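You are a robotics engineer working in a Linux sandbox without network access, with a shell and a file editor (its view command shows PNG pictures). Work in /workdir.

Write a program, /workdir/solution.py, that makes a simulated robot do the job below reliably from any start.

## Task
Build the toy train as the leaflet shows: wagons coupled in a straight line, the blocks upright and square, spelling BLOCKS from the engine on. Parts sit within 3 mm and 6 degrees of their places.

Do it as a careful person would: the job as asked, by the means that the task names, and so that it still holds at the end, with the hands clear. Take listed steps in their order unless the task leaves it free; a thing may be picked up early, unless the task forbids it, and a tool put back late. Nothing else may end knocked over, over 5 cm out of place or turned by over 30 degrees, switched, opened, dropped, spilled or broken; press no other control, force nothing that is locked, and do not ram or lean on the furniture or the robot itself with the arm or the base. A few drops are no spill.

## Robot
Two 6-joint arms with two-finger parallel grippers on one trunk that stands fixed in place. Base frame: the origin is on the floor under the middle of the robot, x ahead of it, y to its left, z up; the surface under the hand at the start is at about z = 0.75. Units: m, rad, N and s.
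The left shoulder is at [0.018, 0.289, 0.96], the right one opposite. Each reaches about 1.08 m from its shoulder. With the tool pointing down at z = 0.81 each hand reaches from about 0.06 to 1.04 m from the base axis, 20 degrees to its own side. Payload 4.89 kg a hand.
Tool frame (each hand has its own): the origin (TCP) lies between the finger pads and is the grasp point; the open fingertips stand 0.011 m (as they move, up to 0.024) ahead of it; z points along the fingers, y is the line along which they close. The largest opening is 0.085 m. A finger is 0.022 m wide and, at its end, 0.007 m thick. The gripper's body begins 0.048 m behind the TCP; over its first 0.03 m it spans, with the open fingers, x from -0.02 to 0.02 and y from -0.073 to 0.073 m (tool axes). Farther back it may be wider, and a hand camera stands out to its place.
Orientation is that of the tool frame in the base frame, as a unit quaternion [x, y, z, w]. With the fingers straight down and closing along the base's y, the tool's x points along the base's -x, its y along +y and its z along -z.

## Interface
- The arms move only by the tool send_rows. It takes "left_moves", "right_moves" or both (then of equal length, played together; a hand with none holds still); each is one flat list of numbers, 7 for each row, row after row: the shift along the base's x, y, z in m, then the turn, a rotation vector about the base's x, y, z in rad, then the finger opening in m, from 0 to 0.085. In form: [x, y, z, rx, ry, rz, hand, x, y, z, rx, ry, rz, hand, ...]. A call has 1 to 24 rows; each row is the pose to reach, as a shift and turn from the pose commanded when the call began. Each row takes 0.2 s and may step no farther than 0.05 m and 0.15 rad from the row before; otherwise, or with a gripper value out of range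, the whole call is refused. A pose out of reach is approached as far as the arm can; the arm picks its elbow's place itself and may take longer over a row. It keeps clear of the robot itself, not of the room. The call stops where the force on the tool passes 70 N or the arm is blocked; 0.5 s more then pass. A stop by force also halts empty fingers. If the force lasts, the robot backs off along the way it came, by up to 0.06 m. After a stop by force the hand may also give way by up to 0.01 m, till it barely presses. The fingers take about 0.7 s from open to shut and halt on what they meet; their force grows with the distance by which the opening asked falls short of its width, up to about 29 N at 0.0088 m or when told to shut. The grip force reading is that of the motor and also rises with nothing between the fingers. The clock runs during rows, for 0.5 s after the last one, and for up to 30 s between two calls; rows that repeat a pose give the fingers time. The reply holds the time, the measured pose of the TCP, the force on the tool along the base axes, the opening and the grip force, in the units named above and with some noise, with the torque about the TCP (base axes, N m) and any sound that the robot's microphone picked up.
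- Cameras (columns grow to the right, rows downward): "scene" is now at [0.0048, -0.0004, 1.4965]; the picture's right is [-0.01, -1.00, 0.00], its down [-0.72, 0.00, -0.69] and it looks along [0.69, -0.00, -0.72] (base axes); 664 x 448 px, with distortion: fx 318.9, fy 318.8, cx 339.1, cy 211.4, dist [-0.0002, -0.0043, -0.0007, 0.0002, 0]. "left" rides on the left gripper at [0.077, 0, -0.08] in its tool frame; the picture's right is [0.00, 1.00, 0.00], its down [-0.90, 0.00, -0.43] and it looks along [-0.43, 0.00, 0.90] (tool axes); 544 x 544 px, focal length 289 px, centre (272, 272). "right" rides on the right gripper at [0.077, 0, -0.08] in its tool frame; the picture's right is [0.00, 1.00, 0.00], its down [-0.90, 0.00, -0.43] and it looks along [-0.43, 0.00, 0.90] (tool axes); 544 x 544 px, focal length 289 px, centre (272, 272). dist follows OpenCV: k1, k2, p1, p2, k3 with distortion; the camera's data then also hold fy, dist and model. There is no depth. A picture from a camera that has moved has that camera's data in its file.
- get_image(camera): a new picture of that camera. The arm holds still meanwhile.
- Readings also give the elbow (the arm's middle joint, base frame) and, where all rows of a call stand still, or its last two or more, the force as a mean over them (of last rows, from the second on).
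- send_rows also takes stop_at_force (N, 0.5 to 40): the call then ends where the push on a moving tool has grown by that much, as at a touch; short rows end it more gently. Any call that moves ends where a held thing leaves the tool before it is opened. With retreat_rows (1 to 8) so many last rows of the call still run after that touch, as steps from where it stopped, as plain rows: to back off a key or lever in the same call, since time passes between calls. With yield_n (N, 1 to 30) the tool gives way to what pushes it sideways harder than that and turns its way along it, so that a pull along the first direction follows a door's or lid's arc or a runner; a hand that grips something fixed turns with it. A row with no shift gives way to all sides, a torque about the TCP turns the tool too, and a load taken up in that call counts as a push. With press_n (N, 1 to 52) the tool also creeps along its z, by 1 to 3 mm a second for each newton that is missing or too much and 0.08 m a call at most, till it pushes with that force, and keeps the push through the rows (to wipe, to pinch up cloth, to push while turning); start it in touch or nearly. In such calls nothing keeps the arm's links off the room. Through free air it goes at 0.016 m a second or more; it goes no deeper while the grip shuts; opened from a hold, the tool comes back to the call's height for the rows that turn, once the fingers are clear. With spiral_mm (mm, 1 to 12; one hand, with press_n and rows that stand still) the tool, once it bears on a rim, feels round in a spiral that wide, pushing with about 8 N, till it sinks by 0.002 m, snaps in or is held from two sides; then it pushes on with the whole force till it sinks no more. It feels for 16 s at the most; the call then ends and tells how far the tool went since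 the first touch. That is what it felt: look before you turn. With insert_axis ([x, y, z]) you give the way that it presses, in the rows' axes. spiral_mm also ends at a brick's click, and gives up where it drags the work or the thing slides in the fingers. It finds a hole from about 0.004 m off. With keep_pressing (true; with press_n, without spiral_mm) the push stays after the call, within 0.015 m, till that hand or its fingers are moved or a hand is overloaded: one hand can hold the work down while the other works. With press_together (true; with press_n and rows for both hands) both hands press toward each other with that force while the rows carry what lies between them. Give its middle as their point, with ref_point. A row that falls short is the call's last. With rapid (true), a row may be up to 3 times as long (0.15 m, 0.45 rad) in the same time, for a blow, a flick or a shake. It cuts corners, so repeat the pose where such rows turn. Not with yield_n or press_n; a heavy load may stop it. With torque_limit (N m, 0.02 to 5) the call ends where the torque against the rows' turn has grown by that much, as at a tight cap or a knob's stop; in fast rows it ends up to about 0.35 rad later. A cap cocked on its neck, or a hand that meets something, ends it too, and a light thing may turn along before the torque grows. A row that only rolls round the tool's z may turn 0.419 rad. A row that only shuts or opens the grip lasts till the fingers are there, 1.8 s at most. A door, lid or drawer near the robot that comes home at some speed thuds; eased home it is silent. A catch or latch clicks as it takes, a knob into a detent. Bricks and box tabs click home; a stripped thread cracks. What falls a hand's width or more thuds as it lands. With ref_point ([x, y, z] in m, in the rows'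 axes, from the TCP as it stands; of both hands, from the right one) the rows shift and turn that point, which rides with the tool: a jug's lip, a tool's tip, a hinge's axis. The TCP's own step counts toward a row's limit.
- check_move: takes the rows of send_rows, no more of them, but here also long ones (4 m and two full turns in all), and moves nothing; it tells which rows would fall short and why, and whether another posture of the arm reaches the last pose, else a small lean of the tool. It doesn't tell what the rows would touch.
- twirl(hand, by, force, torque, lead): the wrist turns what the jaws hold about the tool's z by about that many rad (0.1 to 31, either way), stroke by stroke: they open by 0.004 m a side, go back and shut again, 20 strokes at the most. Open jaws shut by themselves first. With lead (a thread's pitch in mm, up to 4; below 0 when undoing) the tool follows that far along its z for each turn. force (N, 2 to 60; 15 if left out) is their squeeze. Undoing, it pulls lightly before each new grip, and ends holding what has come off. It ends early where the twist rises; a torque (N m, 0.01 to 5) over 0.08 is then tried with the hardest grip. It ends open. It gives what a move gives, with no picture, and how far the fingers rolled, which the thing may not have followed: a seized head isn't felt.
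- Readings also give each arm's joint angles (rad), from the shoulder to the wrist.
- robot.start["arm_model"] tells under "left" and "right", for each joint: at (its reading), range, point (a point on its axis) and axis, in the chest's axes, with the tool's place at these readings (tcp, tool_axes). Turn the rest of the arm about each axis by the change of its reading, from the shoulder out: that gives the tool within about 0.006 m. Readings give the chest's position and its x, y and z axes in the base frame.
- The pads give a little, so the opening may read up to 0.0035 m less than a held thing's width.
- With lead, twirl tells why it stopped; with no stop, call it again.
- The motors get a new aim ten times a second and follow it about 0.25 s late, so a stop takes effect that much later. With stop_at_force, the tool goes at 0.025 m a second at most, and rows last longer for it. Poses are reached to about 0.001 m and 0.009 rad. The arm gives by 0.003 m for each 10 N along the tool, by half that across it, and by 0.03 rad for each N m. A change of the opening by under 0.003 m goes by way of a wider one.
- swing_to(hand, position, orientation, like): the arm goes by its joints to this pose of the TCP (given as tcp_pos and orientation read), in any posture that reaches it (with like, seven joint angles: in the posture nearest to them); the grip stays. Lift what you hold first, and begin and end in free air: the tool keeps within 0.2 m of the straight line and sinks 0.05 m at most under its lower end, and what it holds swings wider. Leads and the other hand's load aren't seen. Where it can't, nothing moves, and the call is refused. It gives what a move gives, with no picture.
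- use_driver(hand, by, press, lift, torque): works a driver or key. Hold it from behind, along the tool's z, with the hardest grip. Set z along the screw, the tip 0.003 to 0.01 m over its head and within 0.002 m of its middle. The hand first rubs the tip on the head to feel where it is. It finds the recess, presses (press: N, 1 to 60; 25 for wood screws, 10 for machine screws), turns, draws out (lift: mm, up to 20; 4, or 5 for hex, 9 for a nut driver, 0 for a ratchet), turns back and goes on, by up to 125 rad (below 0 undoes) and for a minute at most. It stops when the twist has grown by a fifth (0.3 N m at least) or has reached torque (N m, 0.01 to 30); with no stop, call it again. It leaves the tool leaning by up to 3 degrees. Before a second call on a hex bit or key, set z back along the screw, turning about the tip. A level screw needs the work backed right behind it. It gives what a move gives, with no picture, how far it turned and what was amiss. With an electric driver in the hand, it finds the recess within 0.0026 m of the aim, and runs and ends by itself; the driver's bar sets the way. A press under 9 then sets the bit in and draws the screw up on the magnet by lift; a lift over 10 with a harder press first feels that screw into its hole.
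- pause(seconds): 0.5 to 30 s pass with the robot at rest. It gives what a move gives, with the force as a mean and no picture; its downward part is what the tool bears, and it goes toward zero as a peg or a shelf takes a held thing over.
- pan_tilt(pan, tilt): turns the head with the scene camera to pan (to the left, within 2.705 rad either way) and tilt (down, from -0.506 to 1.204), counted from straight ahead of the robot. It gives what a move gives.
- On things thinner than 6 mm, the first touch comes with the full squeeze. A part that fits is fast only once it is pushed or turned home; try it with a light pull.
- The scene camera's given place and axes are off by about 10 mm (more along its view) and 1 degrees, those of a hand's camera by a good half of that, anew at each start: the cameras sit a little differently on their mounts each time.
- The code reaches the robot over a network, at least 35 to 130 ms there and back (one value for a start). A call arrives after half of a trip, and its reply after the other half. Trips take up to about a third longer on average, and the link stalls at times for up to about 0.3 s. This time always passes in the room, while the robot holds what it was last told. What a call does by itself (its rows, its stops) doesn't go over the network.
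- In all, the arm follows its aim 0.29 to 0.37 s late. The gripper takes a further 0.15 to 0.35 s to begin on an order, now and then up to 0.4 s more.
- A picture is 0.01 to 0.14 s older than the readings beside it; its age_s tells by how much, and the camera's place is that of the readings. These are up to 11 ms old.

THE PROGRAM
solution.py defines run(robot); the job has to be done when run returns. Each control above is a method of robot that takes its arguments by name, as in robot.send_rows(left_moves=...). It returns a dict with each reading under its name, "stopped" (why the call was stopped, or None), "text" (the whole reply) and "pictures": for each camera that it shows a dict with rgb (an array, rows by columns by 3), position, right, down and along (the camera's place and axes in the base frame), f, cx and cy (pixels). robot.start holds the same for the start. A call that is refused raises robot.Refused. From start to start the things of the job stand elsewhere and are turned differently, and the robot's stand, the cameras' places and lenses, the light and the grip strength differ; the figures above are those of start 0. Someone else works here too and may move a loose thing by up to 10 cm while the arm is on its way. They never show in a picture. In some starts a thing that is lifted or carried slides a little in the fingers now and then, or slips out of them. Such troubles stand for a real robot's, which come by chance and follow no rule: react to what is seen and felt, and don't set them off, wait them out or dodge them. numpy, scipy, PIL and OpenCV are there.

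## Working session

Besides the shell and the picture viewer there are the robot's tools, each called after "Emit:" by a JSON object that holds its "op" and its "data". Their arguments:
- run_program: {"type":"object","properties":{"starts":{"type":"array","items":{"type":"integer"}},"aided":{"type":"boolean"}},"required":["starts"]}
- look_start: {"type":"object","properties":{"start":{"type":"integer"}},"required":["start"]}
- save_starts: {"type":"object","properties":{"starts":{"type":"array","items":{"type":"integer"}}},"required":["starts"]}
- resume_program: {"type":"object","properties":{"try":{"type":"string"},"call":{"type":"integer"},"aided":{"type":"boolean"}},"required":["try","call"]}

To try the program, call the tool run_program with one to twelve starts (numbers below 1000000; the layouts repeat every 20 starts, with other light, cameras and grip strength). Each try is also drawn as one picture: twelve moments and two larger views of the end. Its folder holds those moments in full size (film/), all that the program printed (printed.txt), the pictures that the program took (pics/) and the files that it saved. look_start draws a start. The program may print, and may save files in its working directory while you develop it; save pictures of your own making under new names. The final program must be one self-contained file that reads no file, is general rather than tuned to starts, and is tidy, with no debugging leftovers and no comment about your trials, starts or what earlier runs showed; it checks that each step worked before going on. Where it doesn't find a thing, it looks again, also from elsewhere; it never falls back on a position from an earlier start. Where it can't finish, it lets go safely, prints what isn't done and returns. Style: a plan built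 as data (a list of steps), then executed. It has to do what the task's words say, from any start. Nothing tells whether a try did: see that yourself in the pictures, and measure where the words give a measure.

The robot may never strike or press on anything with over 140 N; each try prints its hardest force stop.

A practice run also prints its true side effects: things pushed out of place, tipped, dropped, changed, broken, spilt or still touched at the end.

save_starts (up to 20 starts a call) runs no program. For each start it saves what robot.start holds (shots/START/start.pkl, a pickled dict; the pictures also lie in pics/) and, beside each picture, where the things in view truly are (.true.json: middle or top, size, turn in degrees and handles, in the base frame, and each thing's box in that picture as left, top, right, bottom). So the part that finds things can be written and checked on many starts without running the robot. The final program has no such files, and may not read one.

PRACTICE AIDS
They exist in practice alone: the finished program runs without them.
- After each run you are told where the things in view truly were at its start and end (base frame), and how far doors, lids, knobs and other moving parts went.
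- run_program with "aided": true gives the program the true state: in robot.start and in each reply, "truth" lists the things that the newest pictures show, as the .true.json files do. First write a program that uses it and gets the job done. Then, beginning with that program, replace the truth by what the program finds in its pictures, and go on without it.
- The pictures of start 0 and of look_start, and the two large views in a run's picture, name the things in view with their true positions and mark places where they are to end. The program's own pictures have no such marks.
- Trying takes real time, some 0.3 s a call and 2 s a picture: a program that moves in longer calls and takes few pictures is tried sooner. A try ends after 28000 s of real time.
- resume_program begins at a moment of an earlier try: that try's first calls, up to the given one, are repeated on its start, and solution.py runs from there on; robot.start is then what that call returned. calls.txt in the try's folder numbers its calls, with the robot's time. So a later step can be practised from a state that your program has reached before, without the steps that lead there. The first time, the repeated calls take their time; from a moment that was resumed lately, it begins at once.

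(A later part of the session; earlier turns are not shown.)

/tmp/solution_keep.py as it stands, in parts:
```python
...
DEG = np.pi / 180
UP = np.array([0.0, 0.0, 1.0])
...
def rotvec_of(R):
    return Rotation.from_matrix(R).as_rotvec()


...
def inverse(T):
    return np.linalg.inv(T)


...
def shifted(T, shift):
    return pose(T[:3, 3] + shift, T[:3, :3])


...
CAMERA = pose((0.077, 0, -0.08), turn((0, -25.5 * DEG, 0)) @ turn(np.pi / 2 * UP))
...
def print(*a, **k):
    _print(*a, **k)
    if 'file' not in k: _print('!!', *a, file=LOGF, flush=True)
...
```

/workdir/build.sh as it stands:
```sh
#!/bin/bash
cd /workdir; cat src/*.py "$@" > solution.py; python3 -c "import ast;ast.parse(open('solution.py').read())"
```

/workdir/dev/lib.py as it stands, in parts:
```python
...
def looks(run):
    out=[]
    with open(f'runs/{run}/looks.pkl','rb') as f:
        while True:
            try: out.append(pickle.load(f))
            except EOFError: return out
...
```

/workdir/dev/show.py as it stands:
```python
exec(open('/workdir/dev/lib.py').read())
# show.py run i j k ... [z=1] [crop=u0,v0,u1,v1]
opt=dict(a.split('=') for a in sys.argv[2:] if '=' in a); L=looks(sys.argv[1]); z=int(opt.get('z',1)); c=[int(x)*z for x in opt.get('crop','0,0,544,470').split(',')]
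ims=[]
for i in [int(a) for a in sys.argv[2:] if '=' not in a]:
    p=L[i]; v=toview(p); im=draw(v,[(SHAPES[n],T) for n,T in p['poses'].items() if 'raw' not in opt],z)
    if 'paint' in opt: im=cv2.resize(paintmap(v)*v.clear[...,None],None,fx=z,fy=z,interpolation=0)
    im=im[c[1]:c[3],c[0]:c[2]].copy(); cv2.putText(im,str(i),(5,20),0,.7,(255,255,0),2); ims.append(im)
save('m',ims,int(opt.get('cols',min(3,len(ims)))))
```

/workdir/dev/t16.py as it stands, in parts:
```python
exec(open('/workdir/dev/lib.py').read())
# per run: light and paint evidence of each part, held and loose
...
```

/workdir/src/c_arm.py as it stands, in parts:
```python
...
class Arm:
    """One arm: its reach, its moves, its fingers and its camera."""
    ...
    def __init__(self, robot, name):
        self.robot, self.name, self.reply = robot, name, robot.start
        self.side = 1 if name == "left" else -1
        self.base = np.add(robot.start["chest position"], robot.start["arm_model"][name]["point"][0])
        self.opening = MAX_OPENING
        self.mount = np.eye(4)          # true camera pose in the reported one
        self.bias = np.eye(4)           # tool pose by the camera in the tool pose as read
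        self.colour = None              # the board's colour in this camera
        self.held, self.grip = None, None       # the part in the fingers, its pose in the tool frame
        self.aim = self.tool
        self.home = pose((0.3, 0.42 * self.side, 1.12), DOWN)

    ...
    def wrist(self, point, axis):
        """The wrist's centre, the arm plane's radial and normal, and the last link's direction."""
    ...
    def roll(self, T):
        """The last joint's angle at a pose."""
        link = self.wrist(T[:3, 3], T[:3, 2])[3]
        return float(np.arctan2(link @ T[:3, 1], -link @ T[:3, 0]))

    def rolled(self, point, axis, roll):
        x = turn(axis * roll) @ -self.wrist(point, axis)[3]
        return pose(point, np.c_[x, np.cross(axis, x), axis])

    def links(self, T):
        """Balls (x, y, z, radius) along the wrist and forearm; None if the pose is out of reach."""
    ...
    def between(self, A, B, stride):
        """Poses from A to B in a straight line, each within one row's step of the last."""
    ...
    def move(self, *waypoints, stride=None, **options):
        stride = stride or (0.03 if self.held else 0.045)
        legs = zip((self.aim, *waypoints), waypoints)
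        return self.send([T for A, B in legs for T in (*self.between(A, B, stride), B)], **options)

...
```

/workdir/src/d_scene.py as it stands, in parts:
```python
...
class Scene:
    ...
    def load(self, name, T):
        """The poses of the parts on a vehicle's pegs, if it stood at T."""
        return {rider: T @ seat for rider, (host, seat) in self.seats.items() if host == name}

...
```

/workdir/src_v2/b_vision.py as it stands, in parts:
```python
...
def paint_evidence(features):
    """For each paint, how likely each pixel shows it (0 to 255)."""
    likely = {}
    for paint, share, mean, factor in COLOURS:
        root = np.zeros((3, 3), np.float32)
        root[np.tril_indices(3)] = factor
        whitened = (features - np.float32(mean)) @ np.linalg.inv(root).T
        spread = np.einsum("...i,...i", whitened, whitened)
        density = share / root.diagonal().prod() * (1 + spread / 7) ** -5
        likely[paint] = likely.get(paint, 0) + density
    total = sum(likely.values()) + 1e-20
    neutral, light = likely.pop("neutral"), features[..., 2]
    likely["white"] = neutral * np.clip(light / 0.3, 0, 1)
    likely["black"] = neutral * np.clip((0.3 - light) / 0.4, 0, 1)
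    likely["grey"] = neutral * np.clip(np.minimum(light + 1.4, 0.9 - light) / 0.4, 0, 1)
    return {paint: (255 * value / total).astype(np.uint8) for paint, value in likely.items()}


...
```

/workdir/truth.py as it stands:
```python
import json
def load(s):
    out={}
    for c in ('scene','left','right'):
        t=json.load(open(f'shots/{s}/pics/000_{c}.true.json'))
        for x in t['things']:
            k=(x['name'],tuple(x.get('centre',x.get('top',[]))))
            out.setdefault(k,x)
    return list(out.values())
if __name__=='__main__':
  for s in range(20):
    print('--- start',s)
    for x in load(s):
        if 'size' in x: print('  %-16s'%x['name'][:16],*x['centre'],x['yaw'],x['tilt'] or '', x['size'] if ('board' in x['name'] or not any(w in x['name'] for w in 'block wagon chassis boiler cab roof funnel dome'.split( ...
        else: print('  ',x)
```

```bash
cd /workdir && sed -i 's|likely\["white"\] = neutral \* np.clip(light / 0.3, 0, 1)|likely["white"] = neutral * np.clip((light + 0.4) / 0.3, 0, 1)|' src/b_vision.py && grep -n 'likely\["white"\]' src/b_vision.py && grep -n "^!!" runs/014_start117/log.txt | head -30; n=$(grep -n "practice drop of block O" runs/014_start117/log.txt | head -1 | cut -d: -f1); sed -n "$((n-12)),\$p" runs/014_start117/log.txt | grep -v "track .* True" | cut -c1-190 | head -110
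```

```text
59:    likely["white"] = neutral * np.clip((light + 0.4) / 0.3, 0, 1)
55:!! stand chassis: practice drop of chassis
80:!! stand chassis: practice drop of chassis
105:!! mount boiler: practice drop of boiler
122:!! mount boiler: the boiler is not where it was
173:!! mount boiler: the boiler does not go down to its place
249:!! mount cab: practice drop of cab
348:!! mount roof: practice drop of roof
397:!! couple wagon 1: practice drop of wagon 1
424:!! couple wagon 1: practice drop of wagon 1
451:!! couple wagon 2: practice drop of block C
513:!! mount block B: practice drop of block B
554:!! mount block L: the block L is not where it was
600:!! mount block O: practice drop of block O
623:!! mount block O: the fingers did not close on the block O
642:!! mount block O: the fingers did not close on the block O
687:!! mount block O: the fingers did not close on the block O
706:!! mount block O: the fingers did not close on the block O
708:!! mount block O: the left arm has no clear way
710:!! mount block O: the left arm has no clear way
712:!! mount block O: the left arm has no clear way
714:!! mount block O: the left arm has no clear way
716:!! mount block O: the left arm has no clear way
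718:!! mount block O: the left arm has no clear way
720:!! mount block O: the left arm has no clear way
722:!! mount block O: the left arm has no clear way
724:!! mount block O: the left arm has no clear way
726:!! mount block O: the left arm has no clear way
728:!! mount block O: the left arm has no clear way
730:!! mount block O: the left arm has no clear way
732:!! mount block O: the left arm has no clear way
PICK block O right cost 0.2 arrives tilts 0 0 at [ 0.4382 -0.3056  0.777 ]
  look 143 right t=854 aim-tool [1.4 0.8 1.9] bias [ 0.3 -0.   0.6]
   approach err [0.  0.5 1.1] [-0.  -0.   0.1]
   approach err [1.1 0.3 1.3] [-0.  -0.   0.1]
   fingers 0.0220 -> 0.0360 [0.0, -0.2, 0.8]
   grasped off [ 0.6  0.9  1.4 -0.  -0.   0.1]
   grip block O [0.97] [-0.  -0.  -0.3 -0.2  0.5  0. ] w 0.036
  look 144 right t=862 aim-tool [-0.2  0.8  0.4] bias [ 0.2 -0.1  0.9]
 PUT
   fingers 0.0220 -> 0.0219 [0.2, -0.3, 0.2]
!! mount block O: practice drop of block O
RECOVER {'thoroughly': False}
  look 145 right t=870 aim-tool [-0.  -0.1  0.4] bias [-0.3 -0.6  0.5]
  look 146 right t=873 aim-tool [-0.3  0.3 -0.2] bias [-0.4 -0.2  0.4]
  look 147 right t=877 aim-tool [ 0.6 -0.   0.7] bias [ 0.4 -0.2  0.7]
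   track chassis None [None] [0. 0. 0. 0. 0. 0.] 1
   track dome None [None] [0. 0. 0. 0. 0. 0.] 1
   find block O True 1s 4 0.86 ([0.3438, -0.1435, 0.768], -61.0, [-1.0, -0.0, 0.0])
PICK block O left cost 21.4 arrives tilts 45 45 at [ 0.3438 -0.1435  0.768 ]
  look 148 left t=888 aim-tool [ 1.4 -8.8 -2.6] bias [-0.9 -0.2 -0.1]
   approach err [-2.6  7.5 37.7] [ 0.6  1.4 -1.5]
   approach err [-2.7  7.4 71.6] [ 0.6  1.4 -1.5]
   fingers 0.0220 -> 0.0220 [0.0, 0.2, -1.2]
!! mount block O: the fingers did not close on the block O
RECOVER {'thoroughly': False}
  look 149 right t=900 aim-tool [-0.3 -1.1 -1.8] bias [-0.  -0.4  0.7]
  look 150 right t=903 aim-tool [0.1 0.2 0.1] bias [-0.5 -0.2  0.5]
  look 151 right t=907 aim-tool [-0.5  0.2  1. ] bias [ 0.4 -0.1  0.7]
PICK block O left cost 21.4 arrives tilts 45 45 at [ 0.3441 -0.1434  0.768 ]
  look 152 left t=915 aim-tool [   7.9  -24.3 -109. ] bias [-0.8  0.2 -0.1]
   approach err [-1.5  6.  40.9] [ 0.6  1.2 -1.3]
   approach err [-1.4  6.1 76.1] [ 0.6  1.2 -1.3]
   fingers 0.0220 -> 0.0218 [0.1, 0.6, -0.6]
!! mount block O: the fingers did not close on the block O
RECOVER {'thoroughly': True}
  look 153 left t=928 aim-tool [  10.7  -37.7 -224.6] bias [-0.6 -0.5 -0.8]
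  look 154 left t=930 aim-tool [  11.   -36.9 -224.7] bias [-0.6  0.2 -0.5]
  look 155 left t=934 aim-tool [  11.4  -36.6 -224.2] bias [-0.3 -0.4 -0.4]
  look 156 left t=941 aim-tool [  11.1  -37.2 -226.6] bias [-0.4  0.4 -0.7]
  look 157 left t=944 aim-tool [  10.4  -36.5 -226.7] bias [ 0.6  0.6 -0.5]
  look 158 left t=950 aim-tool [  11.1  -37.  -225.6] bias [-0.7 -0.4 -0.5]
  look 159 right t=956 aim-tool [ 1.6 -0.3  0.5] bias [-0.3 -0.3  0.4]
  look 160 right t=958 aim-tool [ 1.5  0.3 -1.2] bias [ 0.6 -0.2  0.5]
  look 161 right t=962 aim-tool [-0.3  0.8  1. ] bias [-0.5 -0.1  0.7]
  look 162 right t=968 aim-tool [0.2 0.1 0.6] bias [0.4 0.1 0.8]
  look 163 right t=971 aim-tool [0.6 0.3 0.9] bias [0.3 0.4 1. ]
  look 164 right t=978 aim-tool [-1.  -0.7  0. ] bias [ 0.1 -0.2  0.3]
  look 165 right t=985 aim-tool [ 0.2 -1.7  0.5] bias [-0.2 -0.2  0.6]
  look 166 right t=988 aim-tool [-1.  -0.4  0.1] bias [-0.4 -0.1  0.6]
  look 167 right t=992 aim-tool [-0.7 -0.2  0.1] bias [ 0.1 -0.5  0.5]
PICK block O left cost 21.4 arrives tilts 45 45 at [ 0.3442 -0.1435  0.768 ]
  look 168 left t=1000 aim-tool [  11.9  -37.2 -224.9] bias [-1.   0.2 -0.1]
   approach err [-2.8  5.3 44.6] [ 0.4  1.1 -1.3]
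   approach err [-2.8  5.4 78.6] [ 0.3  1.1 -0.8]
   fingers 0.0220 -> 0.0217 [-0.1, -1.3, 0.3]
!! mount block O: the fingers did not close on the block O
RECOVER {'thoroughly': False}
  look 169 right t=1024 aim-tool [-1.  -1.5 -1.2] bias [ 0.  -0.2  0.6]
  look 170 right t=1027 aim-tool [-1.2  0.6  0.7] bias [-0.2 -0.2  0.5]
  look 171 right t=1032 aim-tool [-0.1  0.5  0.7] bias [ 0.3 -0.2  1. ]
PICK block O left cost 21.4 arrives tilts 45 45 at [ 0.3442 -0.1434  0.768 ]
  look 172 left t=1039 aim-tool [  16.8  -46.4 -347.5] bias [-0.8  0.2 -0. ]
   track block O None [None] [0. 0. 0. 0. 0. 0.] 1
   approach err [-1.5  6.9 44.1] [ 0.5  1.2 -1.3]
   approach err [-1.5  6.9 79.2] [ 0.4  1.2 -1.4]
   fingers 0.0220 -> 0.0219 [0.6, 0.1, -0.6]
!! mount block O: the fingers did not close on the block O
RECOVER {'thoroughly': False}
!! mount block O: the left arm has no clear way
RECOVER {'thoroughly': False}
!! mount block O: the left arm has no clear way
RECOVER {'thoroughly': False}
!! mount block O: the left arm has no clear way
RECOVER {'thoroughly': False}
!! mount block O: the left arm has no clear way
RECOVER {'thoroughly': False}
!! mount block O: the left arm has no clear way
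RECOVER {'thoroughly': False}
!! mount block O: the left arm has no clear way
RECOVER {'thoroughly': False}
!! mount block O: the left arm has no clear way
RECOVER {'thoroughly': False}
!! mount block O: the left arm has no clear way
RECOVER {'thoroughly': False}
!! mount block O: the left arm has no clear way
RECOVER {'thoroughly': False}
!! mount block O: the left arm has no clear way
RECOVER {'thoroughly': False}
!! mount block O: the left arm has no clear way
RECOVER {'thoroughly': False}
!! mount block O: the left arm has no clear way
RECOVER {'thoroughly': False}
!! mount block O: the left arm has no clear way
RECOVER {'thoroughly': False}
!! mount block O: the left arm has no clear way
RECOVER {'thoroughly': False}
!! mount block O: the left arm has no clear way
!! Giving up: too many tries to mount block O
!! withdraw: the left arm has no clear way
!! withdraw: the left arm has no clear way
!! withdraw: the left arm has no clear way
!! Not done: mount block O, mount block C, mount block K, mount block S, inspect, straighten wagon 1, straighten wagon 2
cpu 256.149154821
```

```bash
cd /workdir && ls runs/014_start117 | head -20; grep -n -i -E "short|reach|clear of|itself" runs/014_start117/calls.txt | head -10 | cut -c1-300; awk '{print}' runs/014_start117/calls.txt | grep -E " (88[0-9]|89[0-9])\.[0-9]" | head -20 | cut -c1-260
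```

```text
calls.txt
film
film.png
log.txt
looks.pkl
pics
printed.txt
solution.py
448 884.8 s send_rows
449 888.4 s send_rows
450 888.4 s get_image
451 889.5 s send_rows
452 890.3 s send_rows
453 891.9 s send_rows
454 893.1 s send_rows
455 897.5 s send_rows
```

```bash
cd /workdir && export OMP_NUM_THREADS=1 OPENBLAS_NUM_THREADS=1 && grep -n "^!!" runs/014_start109/log.txt | head -40; n=$(grep -n "practice drop of wagon 2" runs/014_start109/log.txt | tail -1 | cut -d: -f1); sed -n "$((n-3)),\$p" runs/014_start109/log.txt | grep -v "track .* True" | cut -c1-150 | grep -v "^  look" | head -40;  sed -n "$((n-3)),\$p" runs/014_start109/log.txt | grep "^  look" | head -5
```

```text
38:!! stand chassis: practice drop of chassis
83:!! mount cab: practice drop of cab
106:!! mount funnel: practice drop of funnel
152:!! mount dome: the fingers did not close on the dome
172:!! mount dome: practice drop of dome
188:!! mount dome: the dome is not where it was
249:!! mount dome: the dome is not seen in the fingers
312:!! mount dome: the dome does not go down to its place
345:!! mount dome: the left arm stopped in row 6 (left hand): the force on the tool changed by as much as was asked; the commanded pose now lies on the row's line, as far along as the tool got
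433:!! mount dome: the dome does not go down to its place
455:!! mount dome: the dome is not where it was
499:!! mount dome: the left arm stopped in row 6 (left hand): the force on the tool changed by as much as was asked; the commanded pose now lies on the row's line, as far along as the tool got
548:!! mount dome: the dome is not where it was
662:!! couple wagon 2: practice drop of block B
684:!! couple wagon 2: practice drop of wagon 2
787:!! couple wagon 2: practice drop of wagon 2
907:!! Giving up: not found: wagon 2
908:!! Not done: couple wagon 2, mount block B, mount block L, mount block O, mount block C, mount block K, mount block S, inspect, straighten wagon 1, straighten wagon 2
 PUT
   fingers 0.0360 -> 0.0356 [1.0, 0.3, -0.5]
!! couple wagon 2: practice drop of wagon 2
RECOVER {'thoroughly': True}
   find wagon 2 False 22s 16 0.33 False
   find wagon 2 True 65s 36 0.71 False
   find wagon 2 True 44s 36 0.77 False
   find wagon 2 False 18s 16 0.27 False
   find wagon 2 True 64s 36 0.75 False
   find wagon 2 False 18s 16 0.42 False
   find wagon 2 True 51s 36 0.62 False
   find wagon 2 False 6s 16 0.32 False
   find wagon 2 True 27s 36 0.75 False
!! Giving up: not found: wagon 2
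!! Not done: couple wagon 2, mount block B, mount block L, mount block O, mount block C, mount block K, mount block S, inspect, straighten wagon 1, st
cpu 848.4359458739999
  look 217 right t=1386 aim-tool [-2.2 -5.6  0.2] bias [-0.5  0.   0.6]
  look 218 left t=1400 aim-tool [-2.5 -1.2  0. ] bias [-0.3 -0.4 -0.4]
  look 219 left t=1403 aim-tool [ 0.8 -0.8  1.4] bias [-0.5 -0.5 -0.5]
  look 220 left t=1407 aim-tool [ 0.1 -0.5  0.2] bias [ 0.3 -0.3 -0.6]
  look 221 left t=1414 aim-tool [-0.7 -0.5 -0.3] bias [-0.7  0.2 -0.6]
```

```bash
cd /workdir && export OMP_NUM_THREADS=1 OPENBLAS_NUM_THREADS=1 && python3 dev/show.py 014_start109 224 225 227 229 230 231; ls runs/014_start109/film
```

```text
00_0s.png
01_42s.png
02_125s.png
03_180s.png
04_278s.png
05_434s.png
06_597s.png
07_915s.png
08_1075s.png
09_1290s.png
10_1618s.png
11_1796s.png
```

View /workdir/pics/m.png

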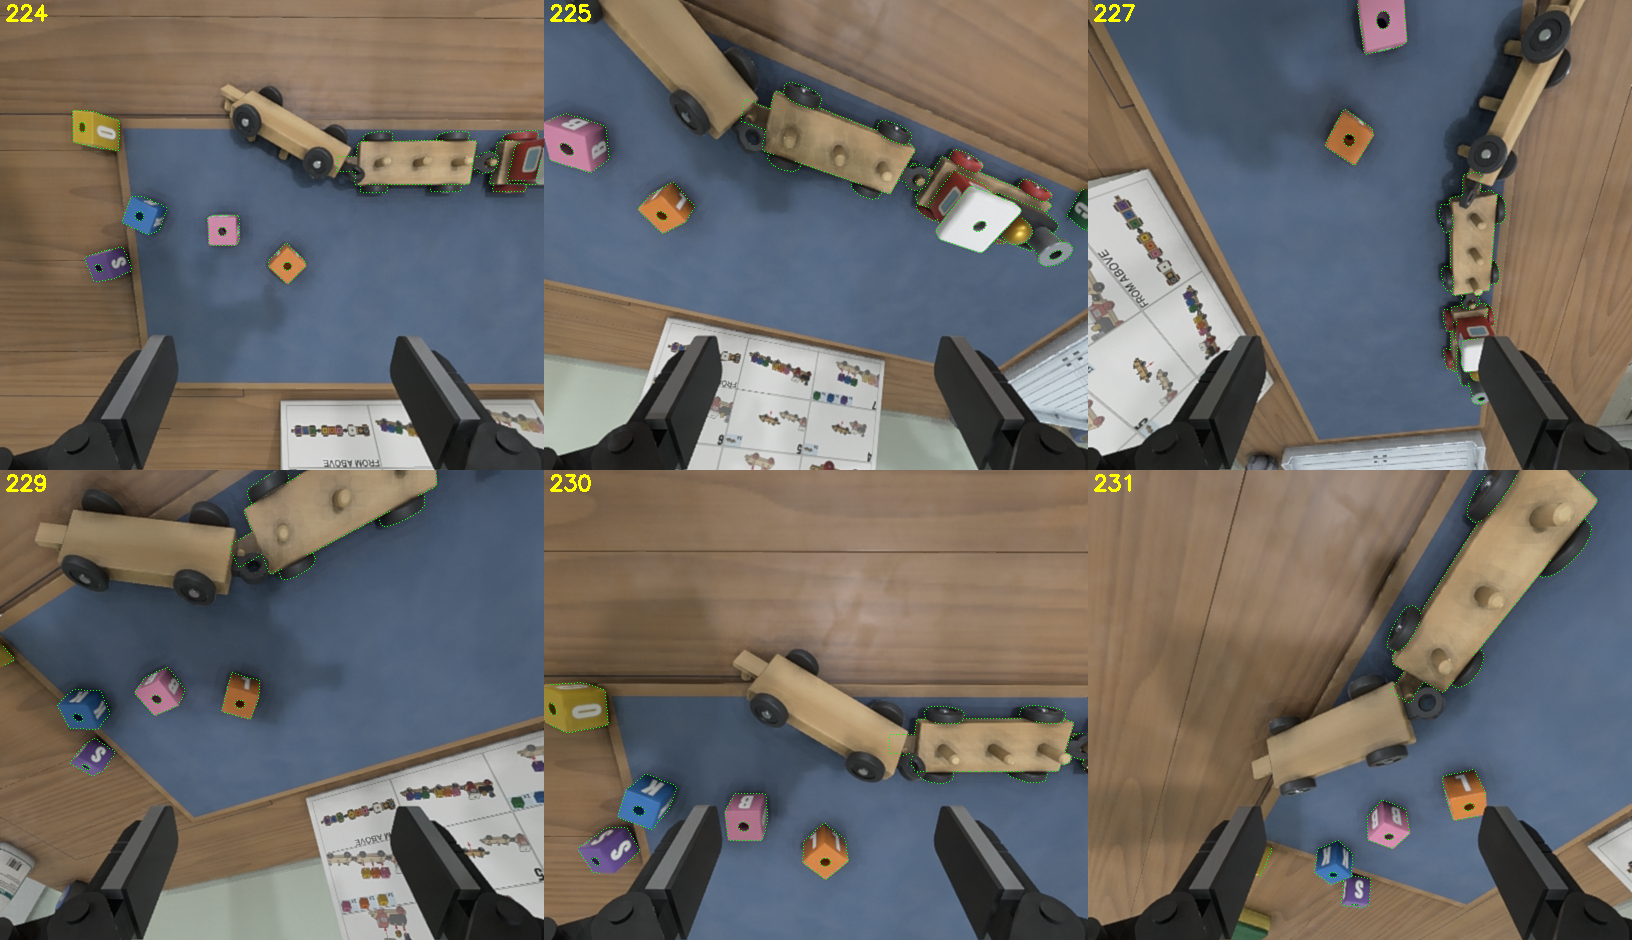

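```bash
cd /workdir && cp -r src src_v3 && cat > dev/x_reach.py <<'EOF'


import pickle
def run(robot):
    arms = [Arm(robot, 'left'), Arm(robot, 'right')]
    for arm in arms:
        arm.reply = arms[0].reply
        arm.move(arm.home)
    rng = np.random.default_rng(0); out = []
    while len(out) < 900:
        arm = arms[rng.integers(2)]
        p = np.array([rng.uniform(0.22, 0.85), rng.uniform(-0.5, 0.62) * arm.side, rng.uniform(0.77, 0.87)])
        tilt, b = rng.uniform(0, 62) * DEG, rng.uniform(0, 2 * np.pi)
        axis = np.array([np.sin(tilt) * np.cos(b), np.sin(tilt) * np.sin(b), -np.cos(tilt)])
        T = arm.rolled(p, axis, rng.uniform(-2.9, 2.9))
        if arm.links(T) is None or arm.links(shifted(T, 0.08 * UP)) is None: continue
        top = shifted(T, 0.08 * UP)
        poses = arm.between(arm.aim, top, 0.03)
        if any(arm.links(P) is None for P in poses): continue
        poses = [poses[i] for i in np.linspace(0, len(poses) - 1, 10).astype(int)] + [T]
        rows = [np.r_[P[:3, 3] - arm.aim[:3, 3], rotvec_of(P[:3, :3] @ arm.aim[:3, :3].T), 0.05] for P in poses]
        try:
            r = robot.check_move(**{arm.name + '_moves': np.ravel(rows).tolist()})
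            text = r['text']
        except robot.Refused as e:
            text = 'REFUSED ' + str(e)
        if not out: print(r.keys(), text)
        out.append((arm.name, T, text))
        pickle.dump(out, open('reach.pkl', 'wb'))
    from collections import Counter
    import re
    for t, n in Counter(re.sub(r'[-\d.]+', '#', o[2])[:330] for o in out).most_common(8): print(n, t)
EOF
./build.sh dev/x_reach.py
```

```text
(no output)
```

Emit:
{"op": "run_program", "data": {"starts": [0]}}

```text
start 0: the program ran to its end; ended at 118 s after 902 calls; force stops 0; side effects: none; picture: runs/015_start0/film.png
truly, at the start (base frame, m): red-wheeled engine chassis middle [0.712, -0.108, 0.801], turned 34.0 degrees; train wagon middle [0.887, -0.002, 0.787], turned -90.0 degrees; train wagon middle [0.899, -0.221, 0.787], turned -64.0 degrees; black boiler middle [0.838, 0.387, 0.776], turned -86.0 degrees; red cab middle [0.719, 0.001, 0.782], turned 174.0 degrees; white roof middle [0.795, 0.099, 0.767], turned 147.0 degrees; grey funnel middle [0.682, 0.13, 0.775], turned -43.0 degrees; gold dome middle [0.6, 0.129, 0.77], turned 72.0 degrees; pink peg block middle [0.666, -0.45, 0.773], turned -40.0 degrees; orange peg block middle [0.819, -0.407, 0.777], turned 48.0 degrees; yellow peg block middle [0.578, -0.401, 0.774], turned -135.0 degrees; green peg block middle [0.7, 0.332, 0.777], turned -111.0 degrees; blue peg block middle [0.557, -0.254, 0.768], turned 80.0 degrees; purple peg block middle [0.739, -0.292, 0.777], turned 23.0 degrees; blue work board middle [0.792, 0.01, 0.754], turned -90.0 degrees
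truly, at the end (base frame, m): red-wheeled engine chassis middle [0.712, -0.108, 0.801], turned 34.0 degrees; train wagon middle [0.887, -0.002, 0.787], turned -90.0 degrees; train wagon middle [0.899, -0.221, 0.787], turned -64.0 degrees; black boiler middle [0.838, 0.387, 0.776], turned -86.0 degrees; red cab middle [0.719, 0.001, 0.782], turned 174.0 degrees; white roof middle [0.795, 0.099, 0.767], turned 147.0 degrees; grey funnel middle [0.682, 0.13, 0.775], turned -43.0 degrees; gold dome middle [0.6, 0.129, 0.77], turned 72.0 degrees; pink peg block middle [0.666, -0.45, 0.773], turned -40.0 degrees; orange peg block middle [0.819, -0.407, 0.777], turned 48.0 degrees; yellow peg block middle [0.578, -0.401, 0.774], turned -135.0 degrees; green peg block middle [0.7, 0.332, 0.777], turned -111.0 degrees; blue peg block middle [0.557, -0.254, 0.768], turned 80.0 degrees; purple peg block middle [0.739, -0.292, 0.777], turned 23.0 degrees
dict_keys(['stopped', 'text', 'every row is in reach', 'pictures']) every row is in reach
851 every row is in reach
22 right hand would fall short: row #, # (row #: joint # at its end (# is at the shoulder); short by # m and # rad; another posture of the arm reaches the last pose)
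8 left hand would fall short: row #, # (row #: joint # at its end (# is at the shoulder); short by # m and # rad; another posture of the arm reaches the last pose)
7 right hand would fall short: row #, #, # (row #: joint # at its end (# is at the shoulder); short by # m and # rad; another posture of the arm reaches the last pose)
5 left hand would fall short: row #, #, # (row #: joint # at its end (# is at the shoulder); short by # m and # rad; another posture of the arm reaches the last pose)
2 right hand would fall short: row #, # (row #: the arm would meet the other arm; short by # m and # rad; no clear posture reaches the last pose from here; it does with the tool turned by [#, #, #] rad about the base axes)
2 left hand would fall short: row #, # (row #: the arm would meet the robot's body; short by # m and # rad; no clear posture reaches the last pose from here; it does with the tool turned by [#, #, #] rad about the base axes)
1 right hand would fall short: row #, # (row #: joint # at its end (# is at the shoulder); short by # m and # rad; no clear posture reaches the last pose from here; it does with the tool turned by [#, #, #] rad about the base axes)
```

```bash
cd /workdir && export OMP_NUM_THREADS=1 OPENBLAS_NUM_THREADS=1 && cat > dev/t18.py <<'EOF'
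exec(open('/workdir/dev/lib.py').read())
import re
np.set_printoptions(suppress=True,linewidth=200,precision=2)
class R: start=pickle.load(open('shots/0/start.pkl','rb'))
arms={n:Arm(R,n) for n in ('left','right')}
print(np.array(R.start['arm_model']['left']['range']).round(2).tolist())
D=pickle.load(open('runs/015_start0/reach.pkl','rb'))
def feats(n,T):
    a=arms[n]; c,rad,nor,link=a.wrist(T[:3,3],T[:3,2]); bend=c-a.LINK*link
    out,rise=(bend-a.base)@rad,bend[2]-a.base[2]; span=np.hypot(out,rise)
    lift=np.arctan2(rise,out)+np.arccos((span**2+a.UPPER**2-a.FORE**2)/(2*span*a.UPPER))
    el=np.arccos((a.UPPER**2+a.FORE**2-span**2)/(2*a.UPPER*a.FORE))
    return np.array([a.side*np.arctan2(rad[1],rad[0]),lift,el,np.arctan2(link[2],link@rad),a.side*np.arcsin(T[:3,2]@nor),a.roll(T),out,span])
ok=np.array([feats(n,T) for n,T,t in D if 'every' in t]); print('ok range',ok.min(0),ok.max(0))
for n,T,t in D:
    if 'every' not in t: print(n[0],T[:3,3],feats(n,T),re.sub(r'\(\d is at the shoulder\)|hand would fall short|; (another|no clear).*','',t)[5:90])
EOF
python3 dev/t18.py
```

```text
[[-2.97, 2.97], [-1.66, 1.95], [0.0, 0.0], [0.03, 2.86], [-1.15, 4.76], [-2.97, 2.97], [-3.05, 3.05]]
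ok range [-1.23  0.08  0.62 -1.07 -1.04 -2.89  0.21  0.25] [1.21 1.71 2.7  1.08 1.05 2.89 0.79 0.8 ]
r [ 0.5  -0.57  0.82] [ 0.4   1.2   1.07 -0.2   0.42  2.87  0.41  0.42]  : row 10, 11 (row 10: joint 6 at its end ; short by 0.003 m and 0.349 rad
r [0.64 0.28 0.83] [-0.88  0.42  2.34  0.33  0.57 -2.48  0.75  0.75]  : row 10, 11 (row 10: joint 6 at its end ; short by 0.011 m and 0.663 rad
r [0.29 0.04 0.77] [-1.15  0.89  1.36 -0.47  0.68 -2.09  0.51  0.51]  : row 10, 11 (row 10: joint 6 at its end ; short by 0.01 m and 0.908 rad
r [0.27 0.02 0.81] [-0.95  1.22  0.97  0.05  0.21 -2.35  0.37  0.38]  : row 10, 11 (row 10: joint 6 at its end ; short by 0.01 m and 0.82 rad
r [ 0.33 -0.15  0.82] [-0.77  1.21  1.05 -0.52  0.53 -2.26  0.4   0.41]  : row 10, 11 (row 10: joint 6 at its end ; short by 0.006 m and 0.873 rad
r [0.73 0.26 0.78] [-0.56  0.39  2.23  0.5  -0.34 -2.51  0.73  0.73]  : row 10, 11 (row 10: joint 6 at its end ; short by 0.012 m and 0.646 rad
r [0.7  0.01 0.87] [-0.56  0.74  1.97 -0.01  0.46 -2.82  0.67  0.68]  : row 10, 11 (row 10: joint 6 at its end ; short by 0.006 m and 0.367 rad
l [0.32 0.61 0.86] [ 1.24  1.73  0.67 -0.24 -0.21 -2.38  0.22  0.27] : row 9, 10, 11 (row 9: joint 6 at its end ; short by 0.005 m and 1.222 rad
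r [0.73 0.13 0.83] [-0.53  0.45  2.51 -0.06 -0.01 -2.74  0.77  0.78]  : row 10, 11 (row 10: joint 6 at its end ; short by 0.008 m and 0.471 rad
l [0.45 0.06 0.85] [-0.63  1.21  1.15  0.02  0.28  2.72  0.43  0.44] : row 10, 11 (row 10: joint 6 at its end ; short by 0.005 m and 0.471 rad
l [0.35 0.01 0.79] [-0.98  0.96  1.32 -0.49  0.64  2.24  0.5   0.5 ] : row 10, 11 (row 10: joint 6 at its end ; short by 0.009 m and 0.82 rad
l [ 0.6  -0.07  0.77] [-0.67  0.56  2.14 -0.36  0.33  2.87  0.72  0.72] : row 9, 10, 11 (row 9: joint 6 at its end ; short by 0.008 m and 0.611 rad
l [0.5  0.12 0.8 ] [-0.56  1.08  1.06  0.09  0.46  2.85  0.41  0.41] : row 10, 11 (row 10: joint 6 at its end ; short by 0.004 m and 0.332 rad
l [0.36 0.43 0.84] [ 1.01  1.39  0.74 -0.97 -0.5  -2.23  0.29  0.3 ] : row 10, 11 (row 10: joint 6 at its end ; short by 0.005 m and 1.012 rad
r [ 0.66 -0.17  0.79] [-0.5   0.66  1.71 -0.46  1.01  1.    0.62  0.62]  : row 10, 11 (row 10: the arm would meet the robot's body; short by 0.013 m and 0.03
r [ 0.48 -0.56  0.84] [ 0.82  1.2   1.18 -0.6  -0.3   2.8   0.44  0.46]  : row 9, 10, 11 (row 9: joint 6 at its end ; short by 0.005 m and 0.908 rad
r [0.45 0.12 0.83] [-0.7   0.89  1.04  0.83 -0.14 -2.41  0.4   0.41]  : row 10, 11 (row 10: joint 6 at its end ; short by 0.009 m and 0.733 rad
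r [ 0.58 -0.    0.8 ] [-0.53  0.84  1.7  -0.18  0.16 -2.82  0.61  0.61]  : row 10, 11 (row 10: joint 6 at its end ; short by 0.005 m and 0.401 rad
r [0.28 0.08 0.78] [-0.94  1.05  1.24 -0.17  0.06 -2.76  0.47  0.48]  : row 9, 10, 11 (row 9: joint 6 at its end ; short by 0.008 m and 0.716 rad
l [ 0.61 -0.25  0.82] [-0.76  0.64  1.92  0.44  0.13  2.51  0.67  0.67] : row 10, 11 (row 10: joint 6 at its end ; short by 0.012 m and 0.663 rad
r [0.28 0.12 0.86] [-1.26  1.01  1.27  0.01  0.8   1.98  0.48  0.48]  : row 10, 11 (row 10: the arm would meet the other arm; short by 0.004 m and 0.017 r
r [ 0.77 -0.54  0.82] [ 0.32  0.76  1.91 -0.2   0.1   2.89  0.66  0.67]  : row 10, 11 (row 10: joint 6 at its end ; short by 0.003 m and 0.332 rad
r [0.63 0.4  0.82] [-0.86  0.32  2.32  0.85  0.11 -2.45  0.75  0.75]  : row 10, 11 (row 10: joint 3 at its end ; short by 0.074 m and 3.822 rad
l [0.58 0.05 0.79] [-0.73  0.72  1.46 -0.08  1.03 -1.01  0.54  0.55] : row 10, 11 (row 10: the arm would meet the robot's body; short by 0.025 m and 0.07 
r [ 0.27 -0.01  0.83] [-1.19  1.1   1.1  -0.35  0.81 -2.41  0.42  0.43]  : row 9, 10, 11 (row 9: joint 6 at its end ; short by 0.008 m and 0.785 rad
r [0.51 0.15 0.78] [-0.71  0.7   1.91 -0.19 -0.03 -2.45  0.66  0.67]  : row 10, 11 (row 10: joint 6 at its end ; short by 0.01 m and 0.785 rad
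r [ 0.36 -0.16  0.77] [-0.7   1.17  0.79 -0.09  0.54 -2.73  0.31  0.32]  : row 10, 11 (row 10: joint 6 at its end ; short by 0.005 m and 0.419 rad
r [ 0.31 -0.    0.78] [-0.88  1.09  0.73  0.41  0.25 -2.79  0.29  0.29]  : row 9, 10, 11 (row 9: joint 6 at its end ; short by 0.007 m and 0.628 rad
r [0.31 0.14 0.85] [-1.25  0.9   1.36  0.    0.96 -0.74  0.51  0.51]  : row 10, 11 (row 10: the arm would meet the other arm; short by 0.026 m and 0.052 r
l [0.56 0.01 0.85] [-0.47  1.04  1.46  0.01 -0.    2.75  0.53  0.54] : row 10, 11 (row 10: joint 6 at its end ; short by 0.006 m and 0.454 rad
l [ 0.23 -0.04  0.84] [-1.11  1.15  1.27 -0.35  0.35  2.5   0.47  0.49] : row 9, 10, 11 (row 9: joint 6 at its end ; short by 0.01 m and 0.908 rad
r [ 0.48 -0.01  0.83] [-0.88  0.9   1.33 -0.09  0.95 -2.25  0.5   0.5 ]  : row 10, 11 (row 10: joint 6 at its end ; short by 0.007 m and 0.646 rad
r [0.37 0.13 0.78] [-0.73  0.98  1.17  0.19 -0.32 -2.8   0.45  0.45]  : row 9, 10, 11 (row 9: joint 6 at its end ; short by 0.009 m and 0.646 rad
l [0.6  0.41 0.79] [ 0.65  0.98  1.03 -0.5  -0.99 -2.69  0.4   0.4 ] : row 10, 11 (row 10: joint 6 at its end ; short by 0.003 m and 0.332 rad
r [0.63 0.   0.83] [-0.73  0.59  2.05 -0.56  0.94 -2.85  0.7   0.7 ]  : row 9, 10, 11 (row 9: joint 6 at its end ; short by 0.006 m and 0.454 rad
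r [0.82 0.12 0.84] [-0.46  0.5   2.27  0.38 -0.1  -2.75  0.74  0.74]  : row 10, 11 (row 10: joint 6 at its end ; short by 0.008 m and 0.436 rad
l [ 0.62 -0.22  0.85] [-0.46  0.56  2.15 -0.18 -0.88  2.77  0.72  0.72] : row 10, 11 (row 10: joint 3 at its end ; short by 0.038 m and 2.304 rad
r [ 0.42 -0.35  0.85] [ 0.33  1.24  1.12 -0.79 -0.22  2.78  0.42  0.43]  : row 10, 11 (row 10: joint 6 at its end ; short by 0.002 m and 0.524 rad
l [ 0.55 -0.31  0.81] [-0.84  0.42  2.54 -0.03  0.04  2.87  0.77  0.78] : row 9, 10, 11 (row 9: joint 6 at its end ; short by 0.009 m and 0.611 rad
r [ 0.68 -0.61  0.84] [ 0.52  0.42  2.53 -0.98 -0.06  2.59  0.77  0.78]  : row 10, 11 (row 10: joint 6 at its end ; short by 0.007 m and 0.75 rad
r [ 0.61 -0.04  0.84] [-0.66  0.71  1.88 -0.48  0.81 -2.48  0.66  0.66]  : row 10, 11 (row 10: joint 6 at its end ; short by 0.007 m and 0.559 rad
r [ 0.66 -0.55  0.83] [ 0.76  0.92  1.43 -0.61 -0.85  2.82  0.53  0.54]  : row 9, 10, 11 (row 9: joint 6 at its end ; short by 0.004 m and 0.646 rad
r [0.24 0.13 0.84] [-1.34  0.81  1.65 -0.68  0.88  2.32  0.6   0.6 ]  : row 9, 10, 11 (row 9: the arm would meet the other arm; short by 0.005 m and 0.017
r [0.42 0.06 0.79] [-0.7   0.55  2.17 -0.94 -0.04 -2.63  0.72  0.72]  : row 10, 11 (row 10: joint 6 at its end ; short by 0.008 m and 0.698 rad
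r [0.58 0.39 0.83] [-0.81  0.46  2.17  0.65 -0.22 -2.45  0.72  0.72]  : row 10, 11 (row 10: joint 6 at its end ; short by 0.013 m and 0.698 rad
r [ 0.43 -0.39  0.83] [ 0.59  1.36  0.89 -0.61 -0.42  2.5   0.34  0.35]  : row 10, 11 (row 10: joint 6 at its end ; short by 0.004 m and 0.75 rad
l [ 0.57 -0.32  0.81] [-0.84  0.51  2.22  0.27  0.08  2.71  0.73  0.73] : row 9, 10, 11 (row 9: joint 6 at its end ; short by 0.013 m and 0.733 rad
r [0.32 0.03 0.83] [-0.73  1.15  1.28 -0.32 -0.12 -2.53  0.47  0.49]  : row 10, 11 (row 10: joint 6 at its end ; short by 0.008 m and 0.733 rad
l [0.45 0.32 0.8 ] [-0.43  1.02  0.94 -0.47  1.    2.14  0.37  0.37] : row 10, 11 (row 10: the arm would meet the robot's body; short by 0.008 m and 0.087
```

```bash
cd /workdir && export OMP_NUM_THREADS=1 OPENBLAS_NUM_THREADS=1 && cat >> dev/t18.py <<'EOF'
print('----')
L=looks('014_start117')
for i in (148,152): 
    T=L[i]['given']@inverse(CAMERA); print(T[:3,3],T[:3,2],feats('left',T))
print('ok with heading<-1.05'); print(ok[ok[:,0]<-1.05])
print('ok with bend>.9'); print(ok[ok[:,4]>.9])
EOF
python3 dev/t18.py | sed -n '/----/,$p'
```

```text
----
[ 0.33 -0.14  0.85] [ 0.68  0.15 -0.72] [-1.17  0.98  1.29  0.17  0.75 -1.29  0.49  0.49]
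[ 0.32 -0.12  0.96] [ 0.65  0.13 -0.75] [-1.16  1.2   1.31  0.18  0.7  -1.22  0.47  0.5 ]
ok with heading<-1.05
[[-1.07  1.11  1.11 -0.26  0.52 -1.86  0.42  0.43]
 [-1.13  1.11  0.97  0.58  0.3   0.3   0.38  0.38]
 [-1.23  1.09  1.12  0.09  0.58 -2.72  0.43  0.44]
 [-1.21  1.04  1.27 -0.15  0.61  1.28  0.48  0.48]
 [-1.11  0.84  1.24  0.63  0.51  0.11  0.47  0.48]]
ok with bend>.9
[[-0.63  0.45  2.01  0.68  0.92  1.2   0.69  0.69]
 [-0.64  0.35  2.29  0.05  0.98  0.63  0.74  0.74]
 [ 0.17  1.01  1.17 -0.2   0.95 -2.81  0.45  0.45]
 [ 0.12  0.53  1.77  0.52  0.92  0.71  0.63  0.63]
 [-0.23  0.84  1.15  0.47  1.02  0.65  0.44  0.45]
 [-0.65  1.03  0.97 -0.35  0.96  1.09  0.38  0.38]
 [-0.57  0.9   1.19  0.09  1.04 -2.37  0.46  0.46]
 [-0.32  0.98  0.69  0.4   0.98 -1.1   0.28  0.28]
 [-0.61  0.88  1.33 -0.21  1.05  2.32  0.5   0.5 ]
 [-0.3   0.63  1.72  0.51  0.9   1.15  0.62  0.62]
 [-0.27  0.96  0.99  0.48  0.92 -1.76  0.39  0.39]
 [-0.32  0.65  1.62  0.01  0.95 -2.33  0.59  0.59]]
```

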